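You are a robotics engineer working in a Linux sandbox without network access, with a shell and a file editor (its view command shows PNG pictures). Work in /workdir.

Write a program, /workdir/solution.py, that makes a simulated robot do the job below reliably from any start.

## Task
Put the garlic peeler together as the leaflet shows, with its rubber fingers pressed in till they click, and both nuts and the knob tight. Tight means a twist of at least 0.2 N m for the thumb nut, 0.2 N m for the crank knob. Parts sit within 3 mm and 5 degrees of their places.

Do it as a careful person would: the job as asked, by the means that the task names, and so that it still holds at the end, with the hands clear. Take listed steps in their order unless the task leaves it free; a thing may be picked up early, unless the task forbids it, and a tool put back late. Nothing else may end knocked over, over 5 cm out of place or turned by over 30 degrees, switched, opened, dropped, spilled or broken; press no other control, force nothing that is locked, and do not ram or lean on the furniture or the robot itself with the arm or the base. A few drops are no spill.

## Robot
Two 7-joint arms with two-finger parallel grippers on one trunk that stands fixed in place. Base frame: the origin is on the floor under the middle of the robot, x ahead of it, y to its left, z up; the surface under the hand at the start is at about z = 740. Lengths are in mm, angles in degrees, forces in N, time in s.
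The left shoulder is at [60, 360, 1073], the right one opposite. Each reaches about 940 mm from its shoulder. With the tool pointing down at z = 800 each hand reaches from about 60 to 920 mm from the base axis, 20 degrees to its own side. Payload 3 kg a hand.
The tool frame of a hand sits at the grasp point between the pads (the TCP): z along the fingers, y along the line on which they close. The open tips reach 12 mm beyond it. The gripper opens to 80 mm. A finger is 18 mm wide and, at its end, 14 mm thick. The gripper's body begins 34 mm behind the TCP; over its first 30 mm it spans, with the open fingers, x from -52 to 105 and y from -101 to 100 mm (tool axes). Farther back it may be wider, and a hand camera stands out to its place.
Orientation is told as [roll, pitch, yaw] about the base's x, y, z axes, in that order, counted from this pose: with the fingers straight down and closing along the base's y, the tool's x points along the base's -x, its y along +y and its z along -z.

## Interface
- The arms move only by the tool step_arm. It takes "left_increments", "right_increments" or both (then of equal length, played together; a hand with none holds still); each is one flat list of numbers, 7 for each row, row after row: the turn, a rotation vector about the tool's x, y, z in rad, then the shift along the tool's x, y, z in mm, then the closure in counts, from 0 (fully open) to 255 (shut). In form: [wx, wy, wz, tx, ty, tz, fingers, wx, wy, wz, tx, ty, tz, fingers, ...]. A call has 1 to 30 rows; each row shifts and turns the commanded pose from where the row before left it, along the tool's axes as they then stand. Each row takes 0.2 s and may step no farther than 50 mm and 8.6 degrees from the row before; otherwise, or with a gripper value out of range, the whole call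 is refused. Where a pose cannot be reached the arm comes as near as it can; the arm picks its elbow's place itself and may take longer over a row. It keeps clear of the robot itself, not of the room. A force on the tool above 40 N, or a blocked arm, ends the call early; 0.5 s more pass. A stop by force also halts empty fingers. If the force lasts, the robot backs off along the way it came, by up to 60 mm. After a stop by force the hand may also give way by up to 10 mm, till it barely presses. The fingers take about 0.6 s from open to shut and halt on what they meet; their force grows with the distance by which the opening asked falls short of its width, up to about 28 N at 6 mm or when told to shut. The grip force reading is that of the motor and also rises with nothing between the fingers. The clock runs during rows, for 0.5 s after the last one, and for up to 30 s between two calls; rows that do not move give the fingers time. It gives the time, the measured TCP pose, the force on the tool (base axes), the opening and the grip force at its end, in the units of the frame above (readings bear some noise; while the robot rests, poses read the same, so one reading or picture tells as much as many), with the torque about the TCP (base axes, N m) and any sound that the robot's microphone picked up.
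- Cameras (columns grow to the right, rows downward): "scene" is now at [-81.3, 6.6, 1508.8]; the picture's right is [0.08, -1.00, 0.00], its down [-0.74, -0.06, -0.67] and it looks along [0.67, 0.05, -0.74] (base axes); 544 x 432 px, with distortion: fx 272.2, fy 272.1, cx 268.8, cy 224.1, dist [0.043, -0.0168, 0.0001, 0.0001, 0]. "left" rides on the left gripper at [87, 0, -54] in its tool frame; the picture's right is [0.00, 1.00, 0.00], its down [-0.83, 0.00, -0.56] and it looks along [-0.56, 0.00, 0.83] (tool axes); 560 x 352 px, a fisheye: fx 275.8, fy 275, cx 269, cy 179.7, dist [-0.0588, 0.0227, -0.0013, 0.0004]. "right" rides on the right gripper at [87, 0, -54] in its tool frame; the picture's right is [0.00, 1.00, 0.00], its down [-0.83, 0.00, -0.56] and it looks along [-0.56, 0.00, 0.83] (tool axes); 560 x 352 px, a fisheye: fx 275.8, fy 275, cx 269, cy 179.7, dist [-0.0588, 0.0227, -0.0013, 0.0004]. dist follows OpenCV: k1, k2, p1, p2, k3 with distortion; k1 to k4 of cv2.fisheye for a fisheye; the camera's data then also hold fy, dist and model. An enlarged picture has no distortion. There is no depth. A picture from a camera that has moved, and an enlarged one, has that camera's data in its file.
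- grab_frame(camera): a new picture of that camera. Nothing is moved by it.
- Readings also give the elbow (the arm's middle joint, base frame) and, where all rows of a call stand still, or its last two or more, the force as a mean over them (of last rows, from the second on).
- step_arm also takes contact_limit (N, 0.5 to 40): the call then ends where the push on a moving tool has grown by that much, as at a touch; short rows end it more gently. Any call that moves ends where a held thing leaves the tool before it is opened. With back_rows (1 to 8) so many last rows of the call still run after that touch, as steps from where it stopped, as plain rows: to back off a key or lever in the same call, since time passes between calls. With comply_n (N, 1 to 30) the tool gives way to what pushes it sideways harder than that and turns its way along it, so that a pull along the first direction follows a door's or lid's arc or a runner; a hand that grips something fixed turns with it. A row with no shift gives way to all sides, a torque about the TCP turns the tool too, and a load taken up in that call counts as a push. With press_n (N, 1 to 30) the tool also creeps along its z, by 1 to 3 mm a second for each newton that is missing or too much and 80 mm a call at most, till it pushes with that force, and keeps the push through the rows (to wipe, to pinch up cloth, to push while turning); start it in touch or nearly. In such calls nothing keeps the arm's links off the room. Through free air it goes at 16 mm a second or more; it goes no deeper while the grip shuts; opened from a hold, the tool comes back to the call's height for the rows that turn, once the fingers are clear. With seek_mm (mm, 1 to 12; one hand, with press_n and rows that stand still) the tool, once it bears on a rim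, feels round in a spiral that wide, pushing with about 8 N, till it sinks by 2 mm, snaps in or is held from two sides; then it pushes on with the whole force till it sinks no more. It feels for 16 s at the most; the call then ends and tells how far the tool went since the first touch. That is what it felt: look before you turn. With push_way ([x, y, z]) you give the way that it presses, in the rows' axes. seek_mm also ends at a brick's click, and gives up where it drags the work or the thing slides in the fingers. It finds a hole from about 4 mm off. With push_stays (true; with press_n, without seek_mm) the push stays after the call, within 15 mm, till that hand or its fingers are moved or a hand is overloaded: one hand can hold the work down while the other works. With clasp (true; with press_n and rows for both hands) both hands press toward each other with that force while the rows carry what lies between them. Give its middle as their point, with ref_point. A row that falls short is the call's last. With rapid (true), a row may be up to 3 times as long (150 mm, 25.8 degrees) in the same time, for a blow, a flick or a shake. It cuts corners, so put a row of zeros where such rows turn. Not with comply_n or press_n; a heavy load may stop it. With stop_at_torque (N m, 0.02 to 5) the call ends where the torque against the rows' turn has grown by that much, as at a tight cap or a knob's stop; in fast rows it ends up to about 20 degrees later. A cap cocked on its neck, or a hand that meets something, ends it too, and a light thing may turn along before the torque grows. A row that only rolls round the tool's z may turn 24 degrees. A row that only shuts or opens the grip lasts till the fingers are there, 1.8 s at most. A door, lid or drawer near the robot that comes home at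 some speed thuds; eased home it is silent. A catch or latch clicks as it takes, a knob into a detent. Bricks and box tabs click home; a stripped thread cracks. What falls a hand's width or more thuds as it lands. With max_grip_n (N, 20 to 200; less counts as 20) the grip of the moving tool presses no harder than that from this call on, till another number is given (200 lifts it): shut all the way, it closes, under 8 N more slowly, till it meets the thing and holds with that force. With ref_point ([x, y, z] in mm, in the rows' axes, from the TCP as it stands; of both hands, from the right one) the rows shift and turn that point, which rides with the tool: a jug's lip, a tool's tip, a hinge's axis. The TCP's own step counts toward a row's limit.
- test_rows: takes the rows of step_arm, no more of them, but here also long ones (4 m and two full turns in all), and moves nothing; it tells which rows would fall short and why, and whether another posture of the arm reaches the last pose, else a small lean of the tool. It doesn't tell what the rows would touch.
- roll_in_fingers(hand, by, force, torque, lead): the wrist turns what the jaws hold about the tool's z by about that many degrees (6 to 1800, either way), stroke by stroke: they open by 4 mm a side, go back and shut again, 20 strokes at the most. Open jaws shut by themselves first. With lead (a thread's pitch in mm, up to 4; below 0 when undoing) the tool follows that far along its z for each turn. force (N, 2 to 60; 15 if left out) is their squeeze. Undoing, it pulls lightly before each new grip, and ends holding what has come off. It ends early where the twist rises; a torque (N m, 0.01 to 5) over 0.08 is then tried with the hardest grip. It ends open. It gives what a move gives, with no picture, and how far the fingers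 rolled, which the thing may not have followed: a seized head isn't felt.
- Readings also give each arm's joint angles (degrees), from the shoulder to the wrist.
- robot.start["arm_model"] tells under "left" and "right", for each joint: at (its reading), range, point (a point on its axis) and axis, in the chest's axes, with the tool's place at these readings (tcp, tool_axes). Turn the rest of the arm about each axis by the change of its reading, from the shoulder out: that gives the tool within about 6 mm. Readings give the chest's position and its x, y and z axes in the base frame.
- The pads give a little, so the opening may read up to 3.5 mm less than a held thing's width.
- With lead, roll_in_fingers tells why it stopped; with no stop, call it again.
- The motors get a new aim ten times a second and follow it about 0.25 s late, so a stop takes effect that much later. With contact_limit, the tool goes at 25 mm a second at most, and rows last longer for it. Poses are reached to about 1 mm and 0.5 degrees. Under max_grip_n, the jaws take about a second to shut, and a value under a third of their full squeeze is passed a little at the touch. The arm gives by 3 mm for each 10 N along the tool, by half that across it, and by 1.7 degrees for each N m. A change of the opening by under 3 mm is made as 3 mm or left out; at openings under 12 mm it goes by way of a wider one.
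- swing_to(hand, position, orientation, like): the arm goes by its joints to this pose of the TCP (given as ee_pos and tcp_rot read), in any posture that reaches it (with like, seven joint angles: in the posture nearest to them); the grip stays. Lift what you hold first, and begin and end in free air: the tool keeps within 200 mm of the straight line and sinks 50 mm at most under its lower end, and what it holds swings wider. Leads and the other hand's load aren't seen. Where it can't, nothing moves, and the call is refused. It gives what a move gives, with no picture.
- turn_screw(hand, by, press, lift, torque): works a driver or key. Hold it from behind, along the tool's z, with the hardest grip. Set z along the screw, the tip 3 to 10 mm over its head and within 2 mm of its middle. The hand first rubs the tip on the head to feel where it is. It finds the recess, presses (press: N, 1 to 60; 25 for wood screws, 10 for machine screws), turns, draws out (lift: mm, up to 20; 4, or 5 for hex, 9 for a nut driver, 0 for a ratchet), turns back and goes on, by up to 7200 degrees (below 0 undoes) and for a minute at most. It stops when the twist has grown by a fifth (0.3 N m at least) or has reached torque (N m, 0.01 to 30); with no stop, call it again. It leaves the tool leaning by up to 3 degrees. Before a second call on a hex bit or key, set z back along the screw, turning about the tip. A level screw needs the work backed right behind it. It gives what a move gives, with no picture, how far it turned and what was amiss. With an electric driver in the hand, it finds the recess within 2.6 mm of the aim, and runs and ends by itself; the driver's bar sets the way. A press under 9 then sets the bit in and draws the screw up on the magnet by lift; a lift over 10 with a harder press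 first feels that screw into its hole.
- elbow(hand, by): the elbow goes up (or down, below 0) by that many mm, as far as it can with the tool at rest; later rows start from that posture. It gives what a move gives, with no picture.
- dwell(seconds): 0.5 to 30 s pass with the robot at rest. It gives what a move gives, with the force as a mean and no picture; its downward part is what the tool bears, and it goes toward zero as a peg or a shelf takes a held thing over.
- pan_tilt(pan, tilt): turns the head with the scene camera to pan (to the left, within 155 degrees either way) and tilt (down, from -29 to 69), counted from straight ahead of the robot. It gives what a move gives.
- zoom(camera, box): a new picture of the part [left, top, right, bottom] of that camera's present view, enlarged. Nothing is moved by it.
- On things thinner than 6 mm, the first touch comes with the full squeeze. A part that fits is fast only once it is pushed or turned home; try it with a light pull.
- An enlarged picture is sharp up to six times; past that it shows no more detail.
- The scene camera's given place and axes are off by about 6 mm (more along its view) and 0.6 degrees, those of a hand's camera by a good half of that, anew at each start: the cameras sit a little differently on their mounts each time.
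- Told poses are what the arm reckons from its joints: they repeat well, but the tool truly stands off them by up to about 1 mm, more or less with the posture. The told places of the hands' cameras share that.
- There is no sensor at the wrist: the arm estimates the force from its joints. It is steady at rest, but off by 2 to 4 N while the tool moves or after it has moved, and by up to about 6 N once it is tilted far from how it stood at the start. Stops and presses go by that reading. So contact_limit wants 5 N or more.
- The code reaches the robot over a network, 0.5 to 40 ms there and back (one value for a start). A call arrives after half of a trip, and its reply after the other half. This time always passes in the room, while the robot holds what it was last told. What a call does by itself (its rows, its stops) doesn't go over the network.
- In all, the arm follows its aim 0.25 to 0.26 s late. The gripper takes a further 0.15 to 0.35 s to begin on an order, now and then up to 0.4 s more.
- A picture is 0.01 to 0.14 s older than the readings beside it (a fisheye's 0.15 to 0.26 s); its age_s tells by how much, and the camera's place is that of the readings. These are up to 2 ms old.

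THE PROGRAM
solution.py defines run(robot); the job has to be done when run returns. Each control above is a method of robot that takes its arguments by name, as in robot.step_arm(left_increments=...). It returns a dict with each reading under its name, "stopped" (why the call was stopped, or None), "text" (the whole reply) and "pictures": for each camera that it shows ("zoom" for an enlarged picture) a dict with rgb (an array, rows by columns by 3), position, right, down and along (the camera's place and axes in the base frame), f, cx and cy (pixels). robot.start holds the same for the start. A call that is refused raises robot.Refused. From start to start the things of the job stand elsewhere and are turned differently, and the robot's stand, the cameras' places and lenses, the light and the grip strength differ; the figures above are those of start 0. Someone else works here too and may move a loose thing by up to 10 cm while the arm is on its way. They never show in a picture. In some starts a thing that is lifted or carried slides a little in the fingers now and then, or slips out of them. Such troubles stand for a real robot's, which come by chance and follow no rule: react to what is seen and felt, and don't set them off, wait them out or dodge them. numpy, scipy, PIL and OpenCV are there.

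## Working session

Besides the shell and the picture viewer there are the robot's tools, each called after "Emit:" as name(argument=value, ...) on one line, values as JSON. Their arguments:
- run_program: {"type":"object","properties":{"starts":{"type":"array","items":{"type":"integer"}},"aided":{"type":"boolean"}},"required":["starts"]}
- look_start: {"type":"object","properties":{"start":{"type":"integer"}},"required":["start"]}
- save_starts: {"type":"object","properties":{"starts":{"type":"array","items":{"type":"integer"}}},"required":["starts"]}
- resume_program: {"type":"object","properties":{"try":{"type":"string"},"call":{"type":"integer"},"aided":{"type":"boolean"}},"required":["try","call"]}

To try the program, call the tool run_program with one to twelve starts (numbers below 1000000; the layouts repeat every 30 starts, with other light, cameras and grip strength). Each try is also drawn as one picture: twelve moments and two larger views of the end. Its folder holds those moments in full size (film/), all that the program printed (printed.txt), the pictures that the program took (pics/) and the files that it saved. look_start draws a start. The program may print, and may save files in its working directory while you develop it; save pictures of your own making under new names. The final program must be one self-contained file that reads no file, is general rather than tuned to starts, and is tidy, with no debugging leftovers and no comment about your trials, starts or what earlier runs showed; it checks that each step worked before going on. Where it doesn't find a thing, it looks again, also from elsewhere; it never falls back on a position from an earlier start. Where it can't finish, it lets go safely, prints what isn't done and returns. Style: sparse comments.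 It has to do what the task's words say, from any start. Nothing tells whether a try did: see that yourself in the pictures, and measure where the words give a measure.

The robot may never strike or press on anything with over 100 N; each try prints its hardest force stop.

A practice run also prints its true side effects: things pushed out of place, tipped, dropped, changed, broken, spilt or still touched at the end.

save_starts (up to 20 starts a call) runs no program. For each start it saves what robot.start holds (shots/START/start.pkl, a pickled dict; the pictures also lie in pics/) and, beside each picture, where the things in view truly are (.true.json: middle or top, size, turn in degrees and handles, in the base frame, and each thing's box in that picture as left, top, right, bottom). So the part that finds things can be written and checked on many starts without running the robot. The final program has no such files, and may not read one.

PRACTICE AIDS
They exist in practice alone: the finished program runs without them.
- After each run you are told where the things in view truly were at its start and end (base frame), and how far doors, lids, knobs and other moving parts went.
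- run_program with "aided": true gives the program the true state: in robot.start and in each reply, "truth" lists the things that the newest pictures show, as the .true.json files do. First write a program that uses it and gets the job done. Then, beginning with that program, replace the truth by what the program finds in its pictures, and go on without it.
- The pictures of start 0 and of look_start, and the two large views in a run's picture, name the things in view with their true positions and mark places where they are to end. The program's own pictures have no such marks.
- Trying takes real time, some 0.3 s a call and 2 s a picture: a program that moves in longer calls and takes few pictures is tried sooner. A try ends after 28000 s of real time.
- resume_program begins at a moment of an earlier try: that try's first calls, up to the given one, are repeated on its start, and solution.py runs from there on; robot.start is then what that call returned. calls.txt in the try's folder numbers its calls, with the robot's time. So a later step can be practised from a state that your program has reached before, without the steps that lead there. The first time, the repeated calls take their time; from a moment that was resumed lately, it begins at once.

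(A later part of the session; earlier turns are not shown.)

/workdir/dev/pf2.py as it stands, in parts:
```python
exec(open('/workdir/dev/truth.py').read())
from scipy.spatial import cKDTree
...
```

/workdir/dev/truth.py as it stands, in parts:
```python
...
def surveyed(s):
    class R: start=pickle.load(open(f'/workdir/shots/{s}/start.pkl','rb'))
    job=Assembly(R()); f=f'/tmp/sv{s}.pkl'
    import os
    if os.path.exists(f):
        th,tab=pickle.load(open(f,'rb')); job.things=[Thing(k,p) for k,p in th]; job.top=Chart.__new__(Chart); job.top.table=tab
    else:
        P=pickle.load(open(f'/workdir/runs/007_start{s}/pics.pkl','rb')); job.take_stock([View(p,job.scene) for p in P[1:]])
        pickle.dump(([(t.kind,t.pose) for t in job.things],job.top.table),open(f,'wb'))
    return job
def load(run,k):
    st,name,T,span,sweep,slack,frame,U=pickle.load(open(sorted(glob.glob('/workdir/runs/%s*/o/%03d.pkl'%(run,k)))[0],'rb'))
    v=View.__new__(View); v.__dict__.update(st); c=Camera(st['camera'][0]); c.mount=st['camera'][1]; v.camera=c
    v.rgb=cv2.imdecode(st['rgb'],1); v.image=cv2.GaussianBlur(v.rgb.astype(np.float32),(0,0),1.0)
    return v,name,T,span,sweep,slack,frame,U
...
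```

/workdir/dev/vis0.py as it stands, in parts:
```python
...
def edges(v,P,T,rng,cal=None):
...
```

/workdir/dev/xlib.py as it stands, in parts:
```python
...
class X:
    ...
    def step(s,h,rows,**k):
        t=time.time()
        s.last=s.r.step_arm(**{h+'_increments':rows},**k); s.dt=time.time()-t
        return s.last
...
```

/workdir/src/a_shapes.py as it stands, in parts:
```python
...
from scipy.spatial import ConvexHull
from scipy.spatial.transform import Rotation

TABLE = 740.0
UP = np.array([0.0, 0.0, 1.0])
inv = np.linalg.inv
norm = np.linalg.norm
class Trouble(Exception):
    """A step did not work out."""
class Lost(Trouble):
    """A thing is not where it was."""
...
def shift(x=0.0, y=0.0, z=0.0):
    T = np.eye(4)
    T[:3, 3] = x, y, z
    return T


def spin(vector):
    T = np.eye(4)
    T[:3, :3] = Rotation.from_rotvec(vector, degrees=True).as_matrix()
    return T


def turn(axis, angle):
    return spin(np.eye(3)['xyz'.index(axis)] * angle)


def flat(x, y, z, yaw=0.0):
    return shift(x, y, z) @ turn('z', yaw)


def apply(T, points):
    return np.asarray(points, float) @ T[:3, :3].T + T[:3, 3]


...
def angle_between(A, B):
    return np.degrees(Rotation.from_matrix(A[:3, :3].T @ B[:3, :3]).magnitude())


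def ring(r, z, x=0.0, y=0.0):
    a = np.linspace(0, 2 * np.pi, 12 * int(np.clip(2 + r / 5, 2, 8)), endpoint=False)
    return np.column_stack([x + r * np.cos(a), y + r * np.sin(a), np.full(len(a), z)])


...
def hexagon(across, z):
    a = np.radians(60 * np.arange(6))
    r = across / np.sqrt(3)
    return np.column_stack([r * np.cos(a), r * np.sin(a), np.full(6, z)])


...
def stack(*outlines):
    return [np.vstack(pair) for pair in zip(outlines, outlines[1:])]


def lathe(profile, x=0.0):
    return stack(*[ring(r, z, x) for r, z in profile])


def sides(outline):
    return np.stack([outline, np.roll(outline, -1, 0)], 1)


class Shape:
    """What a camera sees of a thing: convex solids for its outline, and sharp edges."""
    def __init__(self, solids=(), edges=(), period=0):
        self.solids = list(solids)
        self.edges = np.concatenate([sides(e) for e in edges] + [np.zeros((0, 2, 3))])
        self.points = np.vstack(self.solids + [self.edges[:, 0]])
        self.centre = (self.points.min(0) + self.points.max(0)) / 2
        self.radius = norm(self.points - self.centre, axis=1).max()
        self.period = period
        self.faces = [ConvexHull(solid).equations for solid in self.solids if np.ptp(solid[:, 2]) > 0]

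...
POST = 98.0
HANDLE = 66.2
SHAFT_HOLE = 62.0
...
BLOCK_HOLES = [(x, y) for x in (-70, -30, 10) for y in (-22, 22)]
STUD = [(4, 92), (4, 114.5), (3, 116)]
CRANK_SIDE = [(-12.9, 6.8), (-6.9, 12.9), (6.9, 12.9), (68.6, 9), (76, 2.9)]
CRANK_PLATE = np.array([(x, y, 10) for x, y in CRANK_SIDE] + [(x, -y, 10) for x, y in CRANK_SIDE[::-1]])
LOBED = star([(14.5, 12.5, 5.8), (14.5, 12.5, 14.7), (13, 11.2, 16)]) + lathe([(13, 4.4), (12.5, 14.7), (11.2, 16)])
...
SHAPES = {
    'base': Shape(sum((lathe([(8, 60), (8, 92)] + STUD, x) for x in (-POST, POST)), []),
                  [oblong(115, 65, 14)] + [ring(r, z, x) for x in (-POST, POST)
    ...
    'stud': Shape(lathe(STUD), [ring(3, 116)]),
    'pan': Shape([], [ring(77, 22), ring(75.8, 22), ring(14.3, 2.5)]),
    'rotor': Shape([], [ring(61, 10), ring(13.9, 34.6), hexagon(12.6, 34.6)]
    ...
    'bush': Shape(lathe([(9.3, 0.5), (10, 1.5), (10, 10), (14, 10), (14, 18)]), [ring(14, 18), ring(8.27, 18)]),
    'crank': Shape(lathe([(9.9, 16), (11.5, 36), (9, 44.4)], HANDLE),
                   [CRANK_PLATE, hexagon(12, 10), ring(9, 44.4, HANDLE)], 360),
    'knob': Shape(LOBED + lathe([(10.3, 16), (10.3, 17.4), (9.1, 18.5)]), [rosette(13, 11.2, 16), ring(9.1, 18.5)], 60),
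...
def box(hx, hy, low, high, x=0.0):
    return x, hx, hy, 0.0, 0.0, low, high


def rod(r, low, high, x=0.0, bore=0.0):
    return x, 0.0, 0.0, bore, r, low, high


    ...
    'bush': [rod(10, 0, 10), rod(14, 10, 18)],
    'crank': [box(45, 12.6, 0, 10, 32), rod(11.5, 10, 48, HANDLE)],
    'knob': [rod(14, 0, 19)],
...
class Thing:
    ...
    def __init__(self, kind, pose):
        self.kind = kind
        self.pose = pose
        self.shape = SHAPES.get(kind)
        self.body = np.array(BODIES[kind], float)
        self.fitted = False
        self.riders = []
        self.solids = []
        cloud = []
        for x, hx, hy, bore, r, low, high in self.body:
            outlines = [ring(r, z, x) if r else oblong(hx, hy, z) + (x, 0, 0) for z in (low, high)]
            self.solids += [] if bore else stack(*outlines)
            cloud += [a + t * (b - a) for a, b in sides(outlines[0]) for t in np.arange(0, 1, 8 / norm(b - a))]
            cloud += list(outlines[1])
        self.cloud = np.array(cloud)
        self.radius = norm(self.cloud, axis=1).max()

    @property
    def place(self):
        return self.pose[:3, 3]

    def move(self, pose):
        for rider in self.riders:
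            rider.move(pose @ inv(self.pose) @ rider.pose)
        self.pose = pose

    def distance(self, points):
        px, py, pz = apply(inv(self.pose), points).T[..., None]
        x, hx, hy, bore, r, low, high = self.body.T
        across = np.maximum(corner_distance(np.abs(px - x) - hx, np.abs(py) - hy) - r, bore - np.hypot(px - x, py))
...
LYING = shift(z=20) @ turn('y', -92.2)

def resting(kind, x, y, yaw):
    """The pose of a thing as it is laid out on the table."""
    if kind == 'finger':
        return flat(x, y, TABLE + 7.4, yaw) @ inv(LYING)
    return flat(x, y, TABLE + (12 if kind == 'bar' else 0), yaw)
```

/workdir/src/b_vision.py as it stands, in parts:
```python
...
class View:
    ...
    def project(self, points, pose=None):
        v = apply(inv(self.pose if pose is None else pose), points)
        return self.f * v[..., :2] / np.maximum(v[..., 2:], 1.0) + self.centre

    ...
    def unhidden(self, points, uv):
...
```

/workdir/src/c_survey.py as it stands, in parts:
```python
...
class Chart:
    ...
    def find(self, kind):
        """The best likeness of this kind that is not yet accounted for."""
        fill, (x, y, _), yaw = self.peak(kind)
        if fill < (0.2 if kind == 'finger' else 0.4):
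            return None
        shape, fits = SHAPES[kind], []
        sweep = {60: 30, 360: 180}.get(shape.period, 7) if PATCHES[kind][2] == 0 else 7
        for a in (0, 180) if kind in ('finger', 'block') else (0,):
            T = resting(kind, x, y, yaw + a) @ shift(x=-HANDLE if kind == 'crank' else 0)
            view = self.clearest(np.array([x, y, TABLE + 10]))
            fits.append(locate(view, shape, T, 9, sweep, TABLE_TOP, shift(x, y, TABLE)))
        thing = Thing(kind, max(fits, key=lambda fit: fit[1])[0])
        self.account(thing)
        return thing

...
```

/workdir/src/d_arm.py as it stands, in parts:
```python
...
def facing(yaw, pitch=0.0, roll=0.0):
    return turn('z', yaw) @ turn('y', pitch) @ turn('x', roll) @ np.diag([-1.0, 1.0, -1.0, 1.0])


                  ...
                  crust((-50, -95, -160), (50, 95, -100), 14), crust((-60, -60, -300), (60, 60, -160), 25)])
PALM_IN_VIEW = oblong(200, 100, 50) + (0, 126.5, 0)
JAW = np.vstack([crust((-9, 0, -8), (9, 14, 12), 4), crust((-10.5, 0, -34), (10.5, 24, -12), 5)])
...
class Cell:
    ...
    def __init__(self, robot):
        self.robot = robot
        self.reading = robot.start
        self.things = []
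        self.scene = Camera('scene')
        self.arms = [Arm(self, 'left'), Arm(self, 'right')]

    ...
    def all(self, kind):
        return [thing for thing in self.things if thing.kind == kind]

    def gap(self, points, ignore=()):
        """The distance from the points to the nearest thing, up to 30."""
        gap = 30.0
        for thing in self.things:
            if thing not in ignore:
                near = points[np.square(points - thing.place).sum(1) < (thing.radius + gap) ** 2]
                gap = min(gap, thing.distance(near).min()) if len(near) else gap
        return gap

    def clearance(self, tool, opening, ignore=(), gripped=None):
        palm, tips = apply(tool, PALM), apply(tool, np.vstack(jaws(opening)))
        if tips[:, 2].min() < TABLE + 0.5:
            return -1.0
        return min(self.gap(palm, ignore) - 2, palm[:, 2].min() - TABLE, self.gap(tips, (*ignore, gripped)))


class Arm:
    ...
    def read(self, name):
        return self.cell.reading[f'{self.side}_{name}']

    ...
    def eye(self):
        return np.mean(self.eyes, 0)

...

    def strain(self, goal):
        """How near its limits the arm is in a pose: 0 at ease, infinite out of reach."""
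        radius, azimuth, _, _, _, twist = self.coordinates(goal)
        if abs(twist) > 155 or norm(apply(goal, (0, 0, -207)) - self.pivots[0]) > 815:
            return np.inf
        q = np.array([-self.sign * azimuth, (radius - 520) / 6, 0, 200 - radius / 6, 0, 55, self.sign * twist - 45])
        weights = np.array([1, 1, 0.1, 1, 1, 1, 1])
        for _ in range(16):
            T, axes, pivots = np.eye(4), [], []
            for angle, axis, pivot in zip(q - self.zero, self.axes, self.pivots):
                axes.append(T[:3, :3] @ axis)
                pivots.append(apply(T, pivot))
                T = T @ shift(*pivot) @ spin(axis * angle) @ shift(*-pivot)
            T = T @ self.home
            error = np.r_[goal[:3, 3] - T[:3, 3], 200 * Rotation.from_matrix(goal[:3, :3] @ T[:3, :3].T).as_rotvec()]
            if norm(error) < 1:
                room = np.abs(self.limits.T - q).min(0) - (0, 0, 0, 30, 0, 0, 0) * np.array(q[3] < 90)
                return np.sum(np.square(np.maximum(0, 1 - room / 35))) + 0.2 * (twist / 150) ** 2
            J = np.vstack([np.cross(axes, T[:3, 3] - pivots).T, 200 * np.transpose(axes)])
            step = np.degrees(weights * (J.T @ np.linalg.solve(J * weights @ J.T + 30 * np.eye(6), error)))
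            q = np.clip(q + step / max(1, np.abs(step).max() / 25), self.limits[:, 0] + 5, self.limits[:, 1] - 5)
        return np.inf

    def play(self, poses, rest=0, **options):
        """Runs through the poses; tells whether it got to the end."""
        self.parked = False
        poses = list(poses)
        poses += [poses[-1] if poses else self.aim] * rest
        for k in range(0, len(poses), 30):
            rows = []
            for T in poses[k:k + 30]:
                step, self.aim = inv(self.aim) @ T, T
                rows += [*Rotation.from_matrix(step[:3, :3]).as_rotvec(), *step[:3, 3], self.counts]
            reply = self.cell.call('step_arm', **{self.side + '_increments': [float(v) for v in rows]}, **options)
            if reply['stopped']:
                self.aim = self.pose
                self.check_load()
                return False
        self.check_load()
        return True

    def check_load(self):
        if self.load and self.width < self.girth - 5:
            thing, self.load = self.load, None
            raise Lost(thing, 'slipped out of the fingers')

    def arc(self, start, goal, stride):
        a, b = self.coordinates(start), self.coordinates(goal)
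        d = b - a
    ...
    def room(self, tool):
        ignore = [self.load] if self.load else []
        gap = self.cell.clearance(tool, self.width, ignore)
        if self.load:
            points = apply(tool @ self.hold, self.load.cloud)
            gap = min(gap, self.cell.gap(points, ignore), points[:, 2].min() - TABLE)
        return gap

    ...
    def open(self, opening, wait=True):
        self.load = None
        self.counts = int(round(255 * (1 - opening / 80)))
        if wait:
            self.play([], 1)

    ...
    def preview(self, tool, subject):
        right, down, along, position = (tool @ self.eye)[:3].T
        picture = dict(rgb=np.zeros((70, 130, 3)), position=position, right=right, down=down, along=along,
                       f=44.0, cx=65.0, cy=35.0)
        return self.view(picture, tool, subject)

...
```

View /workdir/v/a.png

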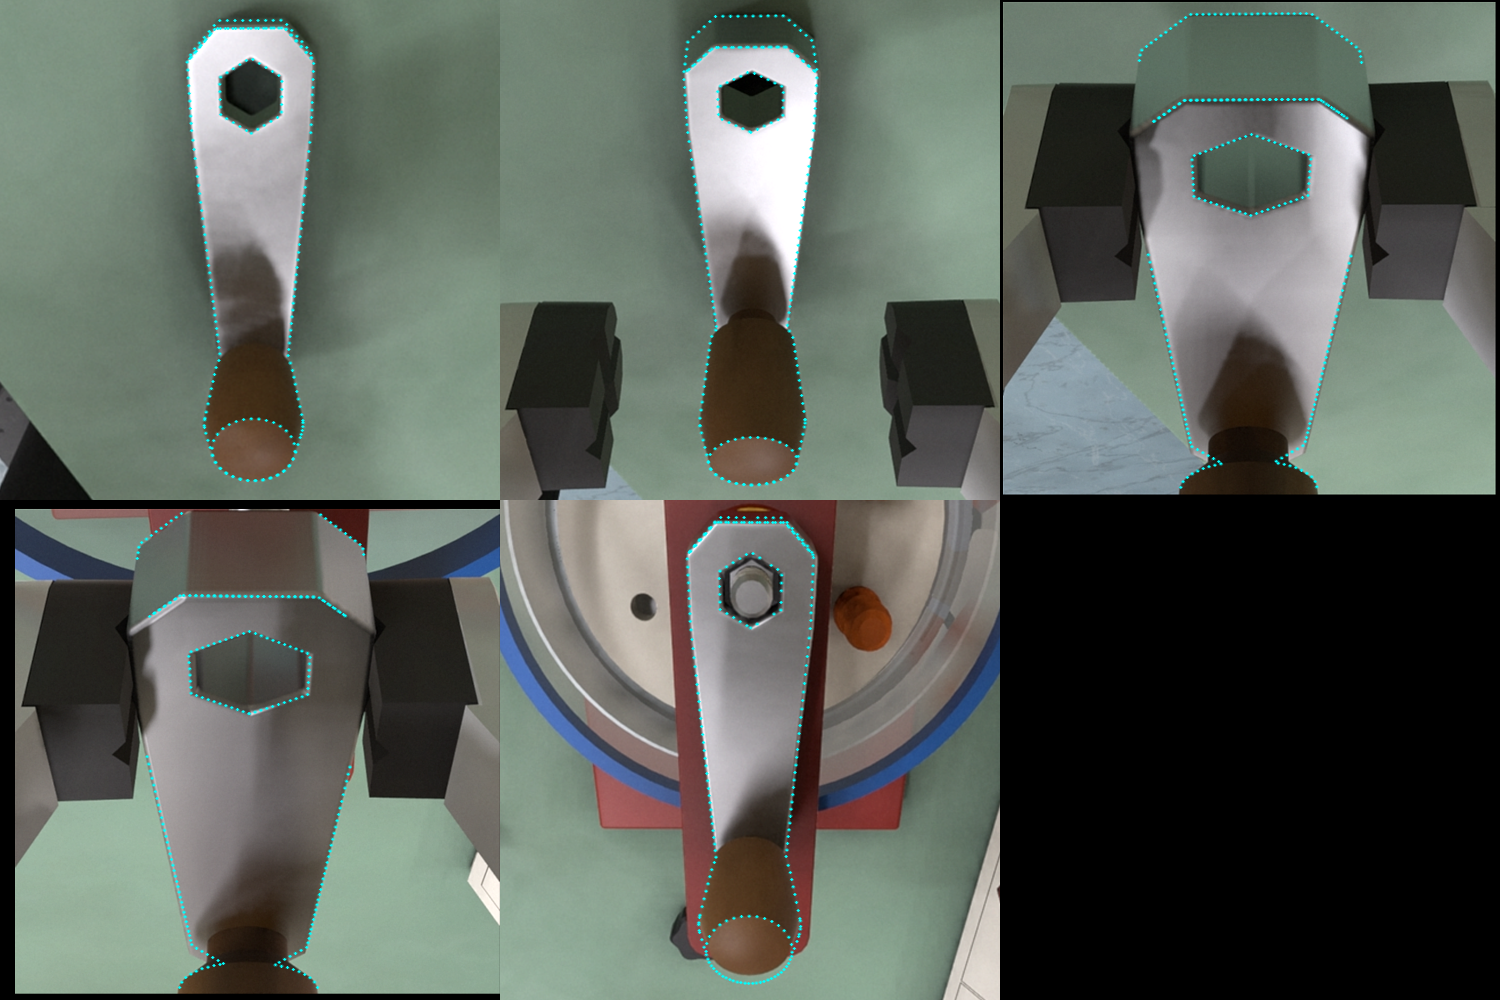

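Emit:
run_program(starts=[1,4,5,9,10,11,12,19])

```text
start 1: the program ran to its end; ended at 12 s after 11 calls; force stops 0; side effects: none; picture: runs/024_start1/film.png
truly, at the start (base frame, mm): peeler base middle [585.0, 100.0, 798.0], turned -90.0 degrees; skin pan middle [572.0, 371.0, 751.0], turned -105.0 degrees; peeler rotor middle [385.0, 311.0, 757.0], turned -88.0 degrees; drive shaft middle [390.0, -197.0, 790.0], turned -90.0 degrees; peeling drum middle [644.0, -172.0, 776.0], turned 7.0 degrees; bearing bar middle [463.0, 100.0, 757.0], turned -90.0 degrees; brass bush middle [692.0, 49.0, 749.0], turned -173.0 degrees; peeler crank middle [362.0, 507.0, 764.0], turned -155.0 degrees; rubber finger middle [571.0, -57.0, 747.0], turned -96.0 degrees; rubber finger middle [392.0, 184.0, 747.0], turned 77.0 degrees; rubber finger middle [332.0, -245.0, 747.0], turned -179.0 degrees; rubber finger middle [466.0, -155.0, 747.0], turned -166.0 degrees; rubber finger middle [303.0, 15.0, 747.0], turned -120.0 degrees; rubber finger middle [369.0, 57.0, 747.0], turned 128.0 degrees; thumb nut middle [329.0, 125.0, 748.0], turned 174.0 degrees; thumb nut middle [399.0, 112.0, 748.0], turned -124.0 degrees
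truly, at the end (base frame, mm): peeler base middle [585.0, 100.0, 798.0], turned -90.0 degrees; skin pan middle [572.0, 371.0, 751.0], turned -105.0 degrees; peeler rotor middle [385.0, 311.0, 757.0], turned -88.0 degrees; drive shaft middle [390.0, -197.0, 790.0], turned -90.0 degrees; peeling drum middle [644.0, -172.0, 776.0], turned 7.0 degrees; bearing bar middle [463.0, 100.0, 757.0], turned -90.0 degrees; brass bush middle [692.0, 49.0, 749.0], turned -173.0 degrees; peeler crank middle [362.0, 507.0, 764.0], turned -155.0 degrees; rubber finger middle [571.0, -57.0, 747.0], turned -96.0 degrees; rubber finger middle [392.0, 184.0, 747.0], turned 77.0 degrees; rubber finger middle [332.0, -245.0, 747.0], turned -179.0 degrees; rubber finger middle [466.0, -155.0, 747.0], turned -166.0 degrees; rubber finger middle [303.0, 15.0, 747.0], turned -120.0 degrees; rubber finger middle [369.0, 57.0, 747.0], turned 128.0 degrees; thumb nut middle [329.0, 125.0, 748.0], turned 174.0 degrees; thumb nut middle [399.0, 112.0, 748.0], turned -124.0 degrees

start 4: the program ran to its end; ended at 11 s after 11 calls; force stops 0; side effects: none; picture: runs/024_start4/film.png
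truly, at the start (base frame, mm): peeler base middle [699.0, 49.0, 798.0], turned -91.0 degrees; skin pan middle [688.0, 321.0, 751.0], turned -170.0 degrees; peeler rotor middle [484.0, 280.0, 757.0], turned 92.0 degrees; drive shaft middle [490.0, -247.0, 790.0], turned -90.0 degrees; peeling drum middle [663.0, -177.0, 776.0], turned -8.0 degrees; bearing bar middle [578.0, 52.0, 757.0], turned -89.0 degrees; brass bush middle [435.0, 145.0, 749.0], turned 74.0 degrees; peeler crank middle [633.0, 532.0, 764.0], turned 96.0 degrees; rubber finger middle [549.0, -180.0, 747.0], turned -108.0 degrees; rubber finger middle [397.0, -161.0, 747.0], turned -25.0 degrees; rubber finger middle [406.0, -84.0, 747.0], turned -37.0 degrees; rubber finger middle [511.0, 5.0, 747.0], turned -81.0 degrees; rubber finger middle [637.0, -286.0, 747.0], turned 155.0 degrees; rubber finger middle [432.0, 9.0, 747.0], turned 32.0 degrees; thumb nut middle [487.0, 64.0, 748.0], turned -167.0 degrees; thumb nut middle [497.0, -51.0, 748.0], turned 49.0 degrees
truly, at the end (base frame, mm): peeler base middle [699.0, 49.0, 798.0], turned -91.0 degrees; skin pan middle [688.0, 321.0, 751.0], turned -170.0 degrees; peeler rotor middle [484.0, 280.0, 757.0], turned 92.0 degrees; drive shaft middle [490.0, -247.0, 790.0], turned -90.0 degrees; peeling drum middle [663.0, -177.0, 776.0], turned -8.0 degrees; bearing bar middle [578.0, 52.0, 757.0], turned -89.0 degrees; brass bush middle [435.0, 145.0, 749.0], turned 74.0 degrees; peeler crank middle [633.0, 532.0, 764.0], turned 96.0 degrees; rubber finger middle [549.0, -180.0, 747.0], turned -108.0 degrees; rubber finger middle [397.0, -161.0, 747.0], turned -25.0 degrees; rubber finger middle [406.0, -84.0, 747.0], turned -37.0 degrees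; rubber finger middle [511.0, 5.0, 747.0], turned -81.0 degrees; rubber finger middle [637.0, -286.0, 747.0], turned 155.0 degrees; rubber finger middle [432.0, 9.0, 747.0], turned 32.0 degrees; thumb nut middle [487.0, 64.0, 748.0], turned -167.0 degrees; thumb nut middle [497.0, -51.0, 748.0], turned 49.0 degrees

start 5: the program ran to its end; ended at 11 s after 11 calls; force stops 0; side effects: none; picture: runs/024_start5/film.png
truly, at the start (base frame, mm): peeler base middle [701.0, 109.0, 798.0], turned -96.0 degrees; skin pan middle [683.0, 394.0, 751.0], turned 131.0 degrees; peeler rotor middle [489.0, 340.0, 757.0], turned -97.0 degrees; drive shaft middle [490.0, -197.0, 790.0], turned -90.0 degrees; peeling drum middle [770.0, -119.0, 776.0], turned -6.0 degrees; bearing bar middle [548.0, 114.0, 757.0], turned -91.0 degrees; brass bush middle [490.0, 102.0, 749.0], turned -79.0 degrees; peeler crank middle [467.0, 493.0, 764.0], turned 63.0 degrees; rubber finger middle [556.0, -231.0, 747.0], turned 17.0 degrees; rubber finger middle [608.0, -41.0, 747.0], turned 104.0 degrees; rubber finger middle [414.0, -120.0, 747.0], turned 24.0 degrees; rubber finger middle [387.0, 79.0, 747.0], turned 99.0 degrees; rubber finger middle [473.0, -284.0, 747.0], turned 93.0 degrees; rubber finger middle [454.0, 59.0, 747.0], turned 173.0 degrees; thumb nut middle [652.0, -223.0, 748.0], turned 0.0 degrees; thumb nut middle [427.0, -3.0, 748.0], turned -161.0 degrees
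truly, at the end (base frame, mm): peeler base middle [701.0, 109.0, 798.0], turned -96.0 degrees; skin pan middle [683.0, 394.0, 751.0], turned 131.0 degrees; peeler rotor middle [489.0, 340.0, 757.0], turned -97.0 degrees; drive shaft middle [490.0, -197.0, 790.0], turned -90.0 degrees; peeling drum middle [770.0, -119.0, 776.0], turned -6.0 degrees; bearing bar middle [548.0, 114.0, 757.0], turned -91.0 degrees; brass bush middle [490.0, 102.0, 749.0], turned -79.0 degrees; peeler crank middle [467.0, 493.0, 764.0], turned 63.0 degrees; rubber finger middle [556.0, -231.0, 747.0], turned 17.0 degrees; rubber finger middle [608.0, -41.0, 747.0], turned 104.0 degrees; rubber finger middle [414.0, -120.0, 747.0], turned 24.0 degrees; rubber finger middle [387.0, 79.0, 747.0], turned 99.0 degrees; rubber finger middle [473.0, -284.0, 747.0], turned 93.0 degrees; rubber finger middle [454.0, 59.0, 747.0], turned 173.0 degrees; thumb nut middle [652.0, -223.0, 748.0], turned 0.0 degrees; thumb nut middle [427.0, -3.0, 748.0], turned -161.0 degrees

start 9: the program ran to its end; ended at 12 s after 11 calls; force stops 0; side effects: none; picture: runs/024_start9/film.png
truly, at the start (base frame, mm): peeler base middle [593.0, 144.0, 798.0], turned -99.0 degrees; skin pan middle [598.0, 462.0, 751.0], turned 88.0 degrees; peeler rotor middle [369.0, 378.0, 757.0], turned -130.0 degrees; drive shaft middle [390.0, -147.0, 790.0], turned -90.0 degrees; peeling drum middle [598.0, -93.0, 776.0], turned -95.0 degrees; bearing bar middle [455.0, 138.0, 757.0], turned -92.0 degrees; brass bush middle [595.0, 337.0, 749.0], turned -101.0 degrees; peeler crank middle [396.0, 513.0, 764.0], turned -151.0 degrees; rubber finger middle [339.0, -208.0, 747.0], turned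 -80.0 degrees; rubber finger middle [300.0, -58.0, 747.0], turned -142.0 degrees; rubber finger middle [375.0, 55.0, 747.0], turned 102.0 degrees; rubber finger middle [477.0, -46.0, 747.0], turned 110.0 degrees; rubber finger middle [433.0, -195.0, 747.0], turned -126.0 degrees; rubber finger middle [313.0, -149.0, 747.0], turned 71.0 degrees; thumb nut middle [506.0, 340.0, 748.0], turned 98.0 degrees; thumb nut middle [319.0, 66.0, 748.0], turned -122.0 degrees
truly, at the end (base frame, mm): peeler base middle [593.0, 144.0, 798.0], turned -99.0 degrees; skin pan middle [598.0, 462.0, 751.0], turned 88.0 degrees; peeler rotor middle [369.0, 378.0, 757.0], turned -130.0 degrees; drive shaft middle [390.0, -147.0, 790.0], turned -90.0 degrees; peeling drum middle [598.0, -93.0, 776.0], turned -95.0 degrees; bearing bar middle [455.0, 138.0, 757.0], turned -92.0 degrees; brass bush middle [595.0, 337.0, 749.0], turned -101.0 degrees; peeler crank middle [396.0, 513.0, 764.0], turned -151.0 degrees; rubber finger middle [339.0, -208.0, 747.0], turned -80.0 degrees; rubber finger middle [300.0, -58.0, 747.0], turned -142.0 degrees; rubber finger middle [375.0, 55.0, 747.0], turned 102.0 degrees; rubber finger middle [477.0, -46.0, 747.0], turned 110.0 degrees; rubber finger middle [433.0, -195.0, 747.0], turned -126.0 degrees; rubber finger middle [313.0, -149.0, 747.0], turned 71.0 degrees; thumb nut middle [506.0, 340.0, 748.0], turned 98.0 degrees; thumb nut middle [319.0, 66.0, 748.0], turned -122.0 degrees

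start 10: the program ran to its end; ended at 11 s after 11 calls; force stops 0; side effects: none; picture: runs/024_start10/film.png
truly, at the start (base frame, mm): peeler base middle [633.0, 147.0, 798.0], turned -95.0 degrees; skin pan middle [665.0, 377.0, 751.0], turned 11.0 degrees; peeler rotor middle [425.0, 400.0, 757.0], turned 109.0 degrees; drive shaft middle [440.0, -147.0, 790.0], turned -90.0 degrees; peeling drum middle [694.0, -195.0, 776.0], turned 50.0 degrees; bearing bar middle [508.0, 143.0, 757.0], turned -94.0 degrees; brass bush middle [432.0, 194.0, 749.0], turned -127.0 degrees; peeler crank middle [505.0, 551.0, 764.0], turned -124.0 degrees; rubber finger middle [393.0, -185.0, 747.0], turned -83.0 degrees; rubber finger middle [497.0, -88.0, 747.0], turned 38.0 degrees; rubber finger middle [380.0, 26.0, 747.0], turned 107.0 degrees; rubber finger middle [503.0, -234.0, 747.0], turned 155.0 degrees; rubber finger middle [419.0, -242.0, 747.0], turned 17.0 degrees; rubber finger middle [342.0, -10.0, 747.0], turned 173.0 degrees; thumb nut middle [444.0, 258.0, 748.0], turned -152.0 degrees; thumb nut middle [540.0, 416.0, 748.0], turned -133.0 degrees
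truly, at the end (base frame, mm): peeler base middle [633.0, 147.0, 798.0], turned -95.0 degrees; skin pan middle [665.0, 377.0, 751.0], turned 11.0 degrees; peeler rotor middle [425.0, 400.0, 757.0], turned 109.0 degrees; drive shaft middle [440.0, -147.0, 790.0], turned -90.0 degrees; peeling drum middle [694.0, -195.0, 776.0], turned 50.0 degrees; bearing bar middle [508.0, 143.0, 757.0], turned -94.0 degrees; brass bush middle [432.0, 194.0, 749.0], turned -127.0 degrees; peeler crank middle [505.0, 551.0, 764.0], turned -124.0 degrees; rubber finger middle [393.0, -185.0, 747.0], turned -83.0 degrees; rubber finger middle [497.0, -88.0, 747.0], turned 38.0 degrees; rubber finger middle [380.0, 26.0, 747.0], turned 107.0 degrees; rubber finger middle [503.0, -234.0, 747.0], turned 155.0 degrees; rubber finger middle [419.0, -242.0, 747.0], turned 17.0 degrees; rubber finger middle [342.0, -10.0, 747.0], turned 173.0 degrees; thumb nut middle [444.0, 258.0, 748.0], turned -152.0 degrees; thumb nut middle [540.0, 416.0, 748.0], turned -133.0 degrees

start 11: the program ran to its end; ended at 12 s after 11 calls; force stops 0; side effects: none; picture: runs/024_start11/film.png
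truly, at the start (base frame, mm): peeler base middle [630.0, 108.0, 798.0], turned -96.0 degrees; skin pan middle [614.0, 402.0, 751.0], turned -146.0 degrees; peeler rotor middle [379.0, 345.0, 757.0], turned 71.0 degrees; drive shaft middle [390.0, -197.0, 790.0], turned -90.0 degrees; peeling drum middle [605.0, -224.0, 776.0], turned 82.0 degrees; bearing bar middle [487.0, 68.0, 757.0], turned -88.0 degrees; brass bush middle [303.0, 134.0, 749.0], turned 101.0 degrees; peeler crank middle [441.0, 474.0, 764.0], turned -2.0 degrees; rubber finger middle [329.0, -128.0, 747.0], turned 102.0 degrees; rubber finger middle [414.0, -242.0, 747.0], turned -145.0 degrees; rubber finger middle [538.0, -55.0, 747.0], turned -104.0 degrees; rubber finger middle [295.0, -212.0, 747.0], turned 70.0 degrees; rubber finger middle [424.0, -283.0, 747.0], turned -144.0 degrees; rubber finger middle [320.0, -42.0, 747.0], turned 157.0 degrees; thumb nut middle [364.0, 225.0, 748.0], turned -156.0 degrees; thumb nut middle [498.0, 224.0, 748.0], turned 4.0 degrees
truly, at the end (base frame, mm): peeler base middle [630.0, 108.0, 798.0], turned -96.0 degrees; skin pan middle [614.0, 402.0, 751.0], turned -146.0 degrees; peeler rotor middle [379.0, 345.0, 757.0], turned 71.0 degrees; drive shaft middle [390.0, -197.0, 790.0], turned -90.0 degrees; peeling drum middle [605.0, -224.0, 776.0], turned 82.0 degrees; bearing bar middle [487.0, 68.0, 757.0], turned -88.0 degrees; brass bush middle [303.0, 134.0, 749.0], turned 101.0 degrees; peeler crank middle [441.0, 474.0, 764.0], turned -2.0 degrees; rubber finger middle [329.0, -128.0, 747.0], turned 102.0 degrees; rubber finger middle [414.0, -242.0, 747.0], turned -145.0 degrees; rubber finger middle [538.0, -55.0, 747.0], turned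 -104.0 degrees; rubber finger middle [295.0, -212.0, 747.0], turned 70.0 degrees; rubber finger middle [424.0, -283.0, 747.0], turned -144.0 degrees; rubber finger middle [320.0, -42.0, 747.0], turned 157.0 degrees; thumb nut middle [364.0, 225.0, 748.0], turned -156.0 degrees; thumb nut middle [498.0, 224.0, 748.0], turned 4.0 degrees

start 12: the program ran to its end; ended at 11 s after 11 calls; force stops 0; side effects: none; picture: runs/024_start12/film.png
truly, at the start (base frame, mm): peeler base middle [607.0, 40.0, 798.0], turned -76.0 degrees; skin pan middle [723.0, 309.0, 751.0], turned 76.0 degrees; peeler rotor middle [355.0, 173.0, 757.0], turned -179.0 degrees; drive shaft middle [390.0, -297.0, 790.0], turned -90.0 degrees; peeling drum middle [601.0, -353.0, 776.0], turned -21.0 degrees; bearing bar middle [471.0, 8.0, 757.0], turned -92.0 degrees; brass bush middle [533.0, -177.0, 749.0], turned -35.0 degrees; peeler crank middle [409.0, 389.0, 764.0], turned -80.0 degrees; rubber finger middle [322.0, 65.0, 747.0], turned 13.0 degrees; rubber finger middle [486.0, -334.0, 747.0], turned -180.0 degrees; rubber finger middle [303.0, -95.0, 747.0], turned 166.0 degrees; rubber finger middle [454.0, -382.0, 747.0], turned 65.0 degrees; rubber finger middle [441.0, -308.0, 747.0], turned 78.0 degrees; rubber finger middle [352.0, -356.0, 747.0], turned 35.0 degrees; thumb nut middle [462.0, 246.0, 748.0], turned -37.0 degrees; thumb nut middle [589.0, -144.0, 748.0], turned 124.0 degrees
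truly, at the end (base frame, mm): peeler base middle [607.0, 40.0, 798.0], turned -76.0 degrees; skin pan middle [723.0, 309.0, 751.0], turned 76.0 degrees; peeler rotor middle [355.0, 173.0, 757.0], turned -179.0 degrees; drive shaft middle [390.0, -297.0, 790.0], turned -90.0 degrees; peeling drum middle [601.0, -353.0, 776.0], turned -21.0 degrees; bearing bar middle [471.0, 8.0, 757.0], turned -92.0 degrees; brass bush middle [533.0, -177.0, 749.0], turned -35.0 degrees; peeler crank middle [409.0, 389.0, 764.0], turned -80.0 degrees; rubber finger middle [322.0, 65.0, 747.0], turned 13.0 degrees; rubber finger middle [486.0, -334.0, 747.0], turned -180.0 degrees; rubber finger middle [303.0, -95.0, 747.0], turned 166.0 degrees; rubber finger middle [454.0, -382.0, 747.0], turned 65.0 degrees; rubber finger middle [441.0, -308.0, 747.0], turned 78.0 degrees; rubber finger middle [352.0, -356.0, 747.0], turned 35.0 degrees; thumb nut middle [462.0, 246.0, 748.0], turned -37.0 degrees; thumb nut middle [589.0, -144.0, 748.0], turned 124.0 degrees

start 19: the program ran to its end; ended at 11 s after 11 calls; force stops 0; side effects: none; picture: runs/024_start19/film.png
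truly, at the start (base frame, mm): peeler base middle [590.0, 111.0, 798.0], turned -93.0 degrees; skin pan middle [594.0, 354.0, 751.0], turned 96.0 degrees; peeler rotor middle [384.0, 274.0, 757.0], turned -108.0 degrees; drive shaft middle [378.0, -238.0, 790.0], turned -90.0 degrees; peeling drum middle [606.0, -209.0, 776.0], turned -156.0 degrees; bearing bar middle [450.0, 50.0, 757.0], turned -88.0 degrees; brass bush middle [341.0, 444.0, 749.0], turned 140.0 degrees; peeler crank middle [444.0, 389.0, 764.0], turned -176.0 degrees; rubber finger middle [464.0, -147.0, 747.0], turned -172.0 degrees; rubber finger middle [386.0, 11.0, 747.0], turned 68.0 degrees; rubber finger middle [298.0, -182.0, 747.0], turned 36.0 degrees; rubber finger middle [329.0, -5.0, 747.0], turned -42.0 degrees; rubber finger middle [326.0, -259.0, 747.0], turned -74.0 degrees; rubber finger middle [396.0, -329.0, 747.0], turned 65.0 degrees; thumb nut middle [327.0, -50.0, 748.0], turned -150.0 degrees; thumb nut middle [369.0, 142.0, 748.0], turned -70.0 degrees
truly, at the end (base frame, mm): peeler base middle [590.0, 111.0, 798.0], turned -93.0 degrees; skin pan middle [594.0, 354.0, 751.0], turned 96.0 degrees; peeler rotor middle [384.0, 274.0, 757.0], turned -108.0 degrees; drive shaft middle [378.0, -238.0, 790.0], turned -90.0 degrees; peeling drum middle [606.0, -209.0, 776.0], turned -156.0 degrees; bearing bar middle [450.0, 50.0, 757.0], turned -88.0 degrees; brass bush middle [341.0, 444.0, 749.0], turned 140.0 degrees; peeler crank middle [444.0, 389.0, 764.0], turned -176.0 degrees; rubber finger middle [464.0, -147.0, 747.0], turned -172.0 degrees; rubber finger middle [386.0, 11.0, 747.0], turned 68.0 degrees; rubber finger middle [298.0, -182.0, 747.0], turned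 36.0 degrees; rubber finger middle [329.0, -5.0, 747.0], turned -42.0 degrees; rubber finger middle [326.0, -259.0, 747.0], turned -74.0 degrees; rubber finger middle [396.0, -329.0, 747.0], turned 65.0 degrees; thumb nut middle [327.0, -50.0, 748.0], turned -150.0 degrees; thumb nut middle [369.0, 142.0, 748.0], turned -70.0 degrees
```

```bash
cd /workdir; cp -r src /tmp/src_v1; python - <<'E'
import re
def sub(f,a,b):
    s=open(f).read(); assert s.count(a)==1,(f,a,s.count(a)); open(f,'w').write(s.replace(a,b))
f='src/a_shapes.py'
sub(f,"from scipy.spatial.transform import Rotation\n","")
sub(f,"    T[:3, :3] = Rotation.from_rotvec(vector, degrees=True).as_matrix()\n    return T\n",
"    T[:3, :3] = cv2.Rodrigues(np.radians(np.array(vector, float)))[0]\n    return T\n\n\ndef rotation_vector(T):\n    return cv2.Rodrigues(T[:3, :3].copy())[0].ravel()\n")
sub(f,"np.degrees(Rotation.from_matrix(A[:3, :3].T @ B[:3, :3]).magnitude())","np.degrees(norm(rotation_vector(inv(A) @ B)))")
sub(f,"HANDLE = 66.2","HANDLE = 65.6")
sub(f,"STUD = [(4, 92), (4, 114.5), (3, 116)]\nCRANK_SIDE = [(-12.9, 6.8), (-6.9, 12.9), (6.9, 12.9), (68.6, 9), (76, 2.9)]\nCRANK_PLATE = np.array([(x, y, 10) for x, y in CRANK_SIDE] + [(x, -y, 10) for x, y in CRANK_SIDE[::-1]])",
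"STUD = [(4, 104), (4, 114.5), (3, 116)]\nCRANK_SIDE = [(-12.5, 6.7), (-6.6, 12.6), (6.6, 12.6), (68.2, 8.6), (76, 3.1)]\nCRANK_PLATE = np.array([(x, y, 11.8) for x, y in CRANK_SIDE] + [(x, -y, 11.8) for x, y in CRANK_SIDE[::-1]])")
sub(f,"lathe([(8, 60), (8, 92)] + STUD, x)","lathe([(8, 60), (8, 92), (4, 92)] + STUD, x)")
sub(f,"""    'crank': Shape(lathe([(9.9, 16), (11.5, 36), (9, 44.4)], HANDLE),
                   [CRANK_PLATE, hexagon(12, 10), ring(9, 44.4, HANDLE)], 360),""",
"""    'crank': Shape(lathe([(9.8, 18.2), (11.3, 38.2), (9, 46.4)], HANDLE) + stack(CRANK_PLATE - 11.5 * UP, CRANK_PLATE),
                   [hexagon(12.6, 12), ring(9, 46.4, HANDLE)] + [CRANK_PLATE[[k - 1, k]] for k in (-1, 0, 1)], 360),""")
sub(f,"    'pan': Shape(","    'bearing': Shape([], [ring(10.35, 10)]),\n    'pan': Shape(")
sub(f,"[box(45, 12.6, 0, 10, 32), rod(11.5, 10, 48, HANDLE)]","[box(44, 12.6, 0, 12, 32), rod(11.5, 12, 48, HANDLE)]")
sub(f,"self.edges = np.concatenate([sides(e) for e in edges]","self.edges = np.concatenate([sides(e) if len(e) > 2 else [e] for e in edges]")
sub(f,"self.points = np.vstack(self.solids + [self.edges[:, 0]])","self.points = np.vstack(self.solids + list(edges))")
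f='src/d_arm.py'
sub(f,"(0, 126.5, 0)","(0, 137, 0)")
sub(f,"""        for _ in range(16):
            T, axes, pivots = np.eye(4), [], []
            for angle, axis, pivot in zip(q - self.zero, self.axes, self.pivots):
                axes.append(T[:3, :3] @ axis)
                pivots.append(apply(T, pivot))
                T = T @ shift(*pivot) @ spin(axis * angle) @ shift(*-pivot)
            T = T @ self.home
            error = np.r_[goal[:3, 3] - T[:3, 3], 200 * Rotation.from_matrix(goal[:3, :3] @ T[:3, :3].T).as_rotvec()]
""","""        for _ in range(16):
            T, axes, pivots = self.chain(q)
            error = np.concatenate([goal[:3, 3] - T[:3, 3], 200 * rotation_vector(goal @ inv(T))])
""")
sub(f,"200 * np.transpose(axes)])","200 * axes.T])")
sub(f,"    def strain(self, goal):",'''    def chain(self, q):
        """The tool's pose, the joints' axes and points on them."""
        links = np.array([spin(vector) for vector in self.axes * (q - self.zero)[:, None]])
        links[:, :3, 3] = self.pivots - np.einsum('kij,kj->ki', links[:, :3, :3], self.pivots)
        for k in range(1, 7):
            links[k] = links[k - 1] @ links[k]
        axes, pivots = np.einsum('kij,nkj->nki', links[:, :3, :3], np.array([self.axes, self.pivots]))
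        return links[6] @ self.home, axes, pivots + links[:, :3, 3]

    def strain(self, goal):''')
sub(f,"*Rotation.from_matrix(step[:3, :3]).as_rotvec()","*rotation_vector(step)")
sub(f,"""            if reply['stopped']:
                self.aim = self.pose
                self.check_load()
                return False
        self.check_load()
        return True

    def check_load(self):
        if self.load and self.width < self.girth - 5:
            thing, self.load = self.load, None
            raise Lost(thing, 'slipped out of the fingers')
""","""            if reply['stopped']:
                self.aim = self.pose
            self.check_load()
            if reply['stopped']:
                return False
        return True

    def check_load(self):
        if self.load:
            self.load.pose = self.pose @ self.hold
            if self.width < 0.3 * self.girth - 1.5 or 'left the tool' in (self.cell.reading['stopped'] or ''):
                thing, self.load = self.load, None
                raise Lost(thing, 'slipped out of the fingers')
""")
sub(f,"""        gap = 30.0
        for thing in self.things:
            if thing not in ignore:
                near = points[np.square(points - thing.place).sum(1) < (thing.radius + gap) ** 2]
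                gap = min(gap, thing.distance(near).min()) if len(near) else gap
        return gap
""","""        gap = 30.0
        low, high = points.min(0), points.max(0)
        for thing in self.things:
            first, last = thing.bounds + [[-max(gap, 0)], [max(gap, 0)]]
            if thing not in ignore and (low < last).all() and (high > first).all():
                near = points[((points > first) & (points < last)).all(1)]
                gap = min(gap, thing.distance(near).min()) if len(near) else gap
        return gap
""")
sub(f,"""        self.things = []
        self.scene""","""        self.things = []
        self.shunned = []
        self.scene""")
sub(f,"""        self.load = None
        self.counts = int(round(255 * (1 - opening / 80)))""","""        self.load = None
        self.counts = int(round(255 * (1 - max(opening, 14) / 80)))""")
f='src/a_shapes.py'
sub(f,"""        self.kind = kind
        self.pose = pose
        self.shape""","""        self.kind = kind
        self.shape""")
sub(f,"""        self.radius = norm(self.cloud, axis=1).max()

    @property
    def place(self):""","""        self.radius = norm(self.cloud, axis=1).max()
        self.pose = pose

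    @property
    def pose(self):
        return self._pose

    @pose.setter
    def pose(self, T):
        cloud = apply(T, self.cloud)
        self._pose, self.bounds = T, np.array([cloud.min(0) - 1, cloud.max(0) + 1])

    @property
    def place(self):""")
sub(f,"""def resting(kind, x, y, yaw):
    \"\"\"The pose of a thing as it is laid out on the table.\"\"\"
    if kind == 'finger':
        return flat(x, y, TABLE + 7.4, yaw) @ inv(LYING)
    return flat(x, y, TABLE + (12 if kind == 'bar' else 0), yaw)""","""def resting(kind, x, y, yaw):
    \"\"\"The pose of a thing as it lies on the table.\"\"\"
    if kind == 'finger':
        return flat(x, y, TABLE + 7.4, yaw) @ inv(LYING)
    return flat(x, y, TABLE, yaw)""")
f='src/c_survey.py'
sub(f,"@ shift(x=-HANDLE if kind == 'crank' else 0)","@ shift(-HANDLE * (kind == 'crank'), 0, 12 * (kind == 'bar'))")
E
cat > src/e_plan.py <<'E'


# ---------------------------------------------------------------- choosing grips

Grip = namedtuple('Grip', 'tool width cost')
Plan = namedtuple('Plan', 'arm grip pose goal cost')
PLAY = 10.0


def pinches(x, z, width, yaws=(0,), pitches=(0, 15, -12, 30), frame=np.eye(4), cost=0.0):
    rise = {p: 12 * np.cos(np.radians(p)) + 9 * np.sin(np.radians(abs(p))) - 12 for p in pitches}
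    return [Grip(frame @ shift(x, 0, z + rise[p]) @ facing(yaw, p), width, cost + abs(p) / 25)
            for yaw in yaws for p in pitches]


def finger_pinches():
    """Across a lying finger or by its ends, also askew."""
    grips = []
    for skew in (0, 15, -15, 30, -30):
        width = 15 / np.cos(np.radians(skew)) + 18 * np.tan(np.radians(abs(skew)))
        for x in (0, 8, -7, 15):
            grips += pinches(x, 6.1, width, (skew, skew + 180), (0, 15, -12, 30, 42), LYING,
                             abs(skew) / 12 + abs(x) / 20)
    for skew in (0, 9, -9, 18, -18, 27, -27):
        for aside in (0, 3, -3) if abs(skew) < 20 else (0,):
            grips += pinches(aside, 6.1, 40, (0, 180), (0, 15, -12, 30), LYING @ turn('z', 90 + skew),
                             0.3 + abs(skew) / 10 + abs(aside) / 5)
    return grips


GRIPS = {
    'pan': [Grip(shift(0, 75.6 * s, 20.5) @ facing(0, 0, -17 * s), 1.5, 0) for s in (1, -1)],
    'rotor': pinches(0, 26, 28, range(0, 60, 10)),
    'finger': pinches(-9, 6.1, 14, pitches=(0,), frame=LYING),
    'shaft': pinches(0, 59, 14, (0, 15, 30, 45), (0, 15, -12)),
    'drum': [Grip(shift(0, 67.1 * s, 71.5) @ facing(0, 44), 4.7, 0) for s in (1, -1)],
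    'bar': [grip for x in (0, 20, -20, 40, -40) for grip in pinches(x, 13, 38, cost=abs(x) / 50)],
    'nut': pinches(0, 15.5, 27, pitches=(0,)),
    'bush': pinches(0, 23.5, 28),
    'crank': pinches(3, 13.7, 25.2, pitches=(0, -12)),
    'knob': pinches(0, 15.5, 27, pitches=(0,)),
}
# further grips that serve only to bring a part to a better place
SHIFTING_GRIPS = {
    'finger': finger_pinches(),
    'nut': pinches(0, 14, 28, (0, 15, 30, 45), (0, 15, -12, 30, 42), cost=0.2),
    'bush': pinches(0, 20, 28, pitches=(42,)),
    'crank': pinches(20, 13.7, 24, (0,), (0, -12)) + pinches(3, 13.7, 25.2, (0, 180), (15, 30))
             + pinches(HANDLE, 40, 22, range(0, 360, 30), cost=1.5),
    'knob': pinches(0, 15, 28, (0, 15, 30, 45), (0, 15, -12, 30, 42), cost=0.2),
}
UPRIGHT_FINGER = Grip(shift(z=35) @ turn('x', 180), 14, 0)
SYMMETRY = {'pan': 15, 'rotor': 60, 'finger': 360, 'shaft': 60, 'drum': 15, 'bar': 180, 'nut': 60,
            'bush': 15, 'crank': 360, 'knob': 60}


def any_grip(thing):
    return GRIPS[thing.kind] + SHIFTING_GRIPS.get(thing.kind, [])


def turned(T, step):
    return [T @ turn('z', a) for a in range(0, 360, step)]


def suppose(thing, pose, question):
    """The answer to a question if the thing had that pose."""
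    actual, thing.pose = thing.pose, pose
    try:
        return question()
    finally:
        thing.pose = actual


def effort(arm, tool, opening, thing, rise):
    """The cost of coming straight down to a pose, to take the thing or with the thing in hand."""
    gap = 30.0
    for z in (0, 12, 28, 50, 80, 120):
        gap = min(gap, arm.cell.clearance(shift(z=z) @ tool, opening, [thing]))
        if gap < 1:
            return np.inf
    failures = sum(norm(T[:3, 3] - tool[:3, 3]) < 5 and angle_between(T, tool) < 7 for T in arm.cell.shunned)
    return max(arm.strain(tool), arm.strain(shift(z=rise) @ tool)) + 3 / gap + 1.5 * failures


def easiest(arm, poses, grip, thing, rise=100, bound=np.inf):
    best = (bound, None)
    for strain, T in sorted(((arm.strain(T @ grip.tool), T) for T in poses), key=lambda pair: pair[0]):
        if strain + 0.1 >= best[0]:
            break
        best = min(best, (effort(arm, T @ grip.tool, grip.width + PLAY, thing, rise), T), key=lambda pair: pair[0])
    return best


def choose(arms, thing, goals, grips, rise=100):
    """The best arm and grip for bringing a thing to one of the goals, or just for lifting it."""
    best = Plan(None, None, None, None, np.inf)
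    poses = turned(thing.pose, SYMMETRY[thing.kind])
    for grip in sorted(grips, key=lambda grip: grip.cost):
        for arm in arms:
            bound = best.cost - grip.cost - 0.1
            if bound < 0.15:
                return best
            pick, pose = easiest(arm, poses, grip, thing, bound=bound)
            if pose is None:
                continue
            place, goal = easiest(arm, goals, grip, thing, rise, bound + 0.1 - pick) if goals else (0.1, pose)
            if goal is not None:
                best = Plan(arm, grip, pose, goal, pick + place + grip.cost)
    return best if best.arm else None


def viewpoint(arm, tool, subject, shape, T):
    """A clear pose, turned like the tool, from which the camera sees the shape well and steeply."""
    centre, points = apply(T, shape.centre), apply(T, shape.points[::3])
    least = max(135, 2.3 * shape.radius)
    best = (np.inf, None)
    for extra, slant, aside in [(e, s, a) for e in (0, 35, 75, 130) for s in (0, 12, 24) for a in (0, 22, -22)]:
        cost = extra / 250 + slant / 80 + abs(aside) / 120
        if cost >= best[0]:
            continue
        distance = least + extra
        angle = min(np.degrees(np.arctan(shape.radius / distance)) + 6 + slant, 45)
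        ray = (turn('x', aside) @ turn('y', -angle))[:3, 2]
        U = shift(*(centre - apply(tool, arm.eye[:3, 3] + distance * ray))) @ tool
        cost += arm.strain(U) / 3
        if cost < best[0] and arm.room(U) > 12:
            view = arm.preview(U, subject)
            cost += 2 * (1 - view.unhidden(points, view.project(points)).mean())
            best = min(best, (cost, U), key=lambda pair: pair[0])
    if best[1] is None:
        raise Trouble(f'there is no place from which to look at the {subject.kind}')
    return best[1]
E
python - <<'E'
def sub(f,a,b):
    s=open(f).read(); assert s.count(a)==1,(f,a,s.count(a)); open(f,'w').write(s.replace(a,b))
sub('/workdir/src/d_arm.py',"""    def clearance(self, tool, opening, ignore=(), gripped=None):""","""    def clearance(self, tool, opening, ignore=()):""")
sub('/workdir/src/d_arm.py',"self.gap(tips, (*ignore, gripped)))","self.gap(tips, ignore))")
s=open('/workdir/dev/truth.py').read().replace("open(f'/workdir/runs/007_start{s}/pics.pkl','rb')","open(glob.glob(f'/workdir/runs/007_start{s}/pics.pkl')[0] if glob.glob(f'/workdir/runs/007_start{s}/pics.pkl') else f'/workdir/runs/024_start{s}/pics.pkl','rb')")
open('/workdir/dev/truth.py','w').write(s)
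E
```

```text
(no output)
```

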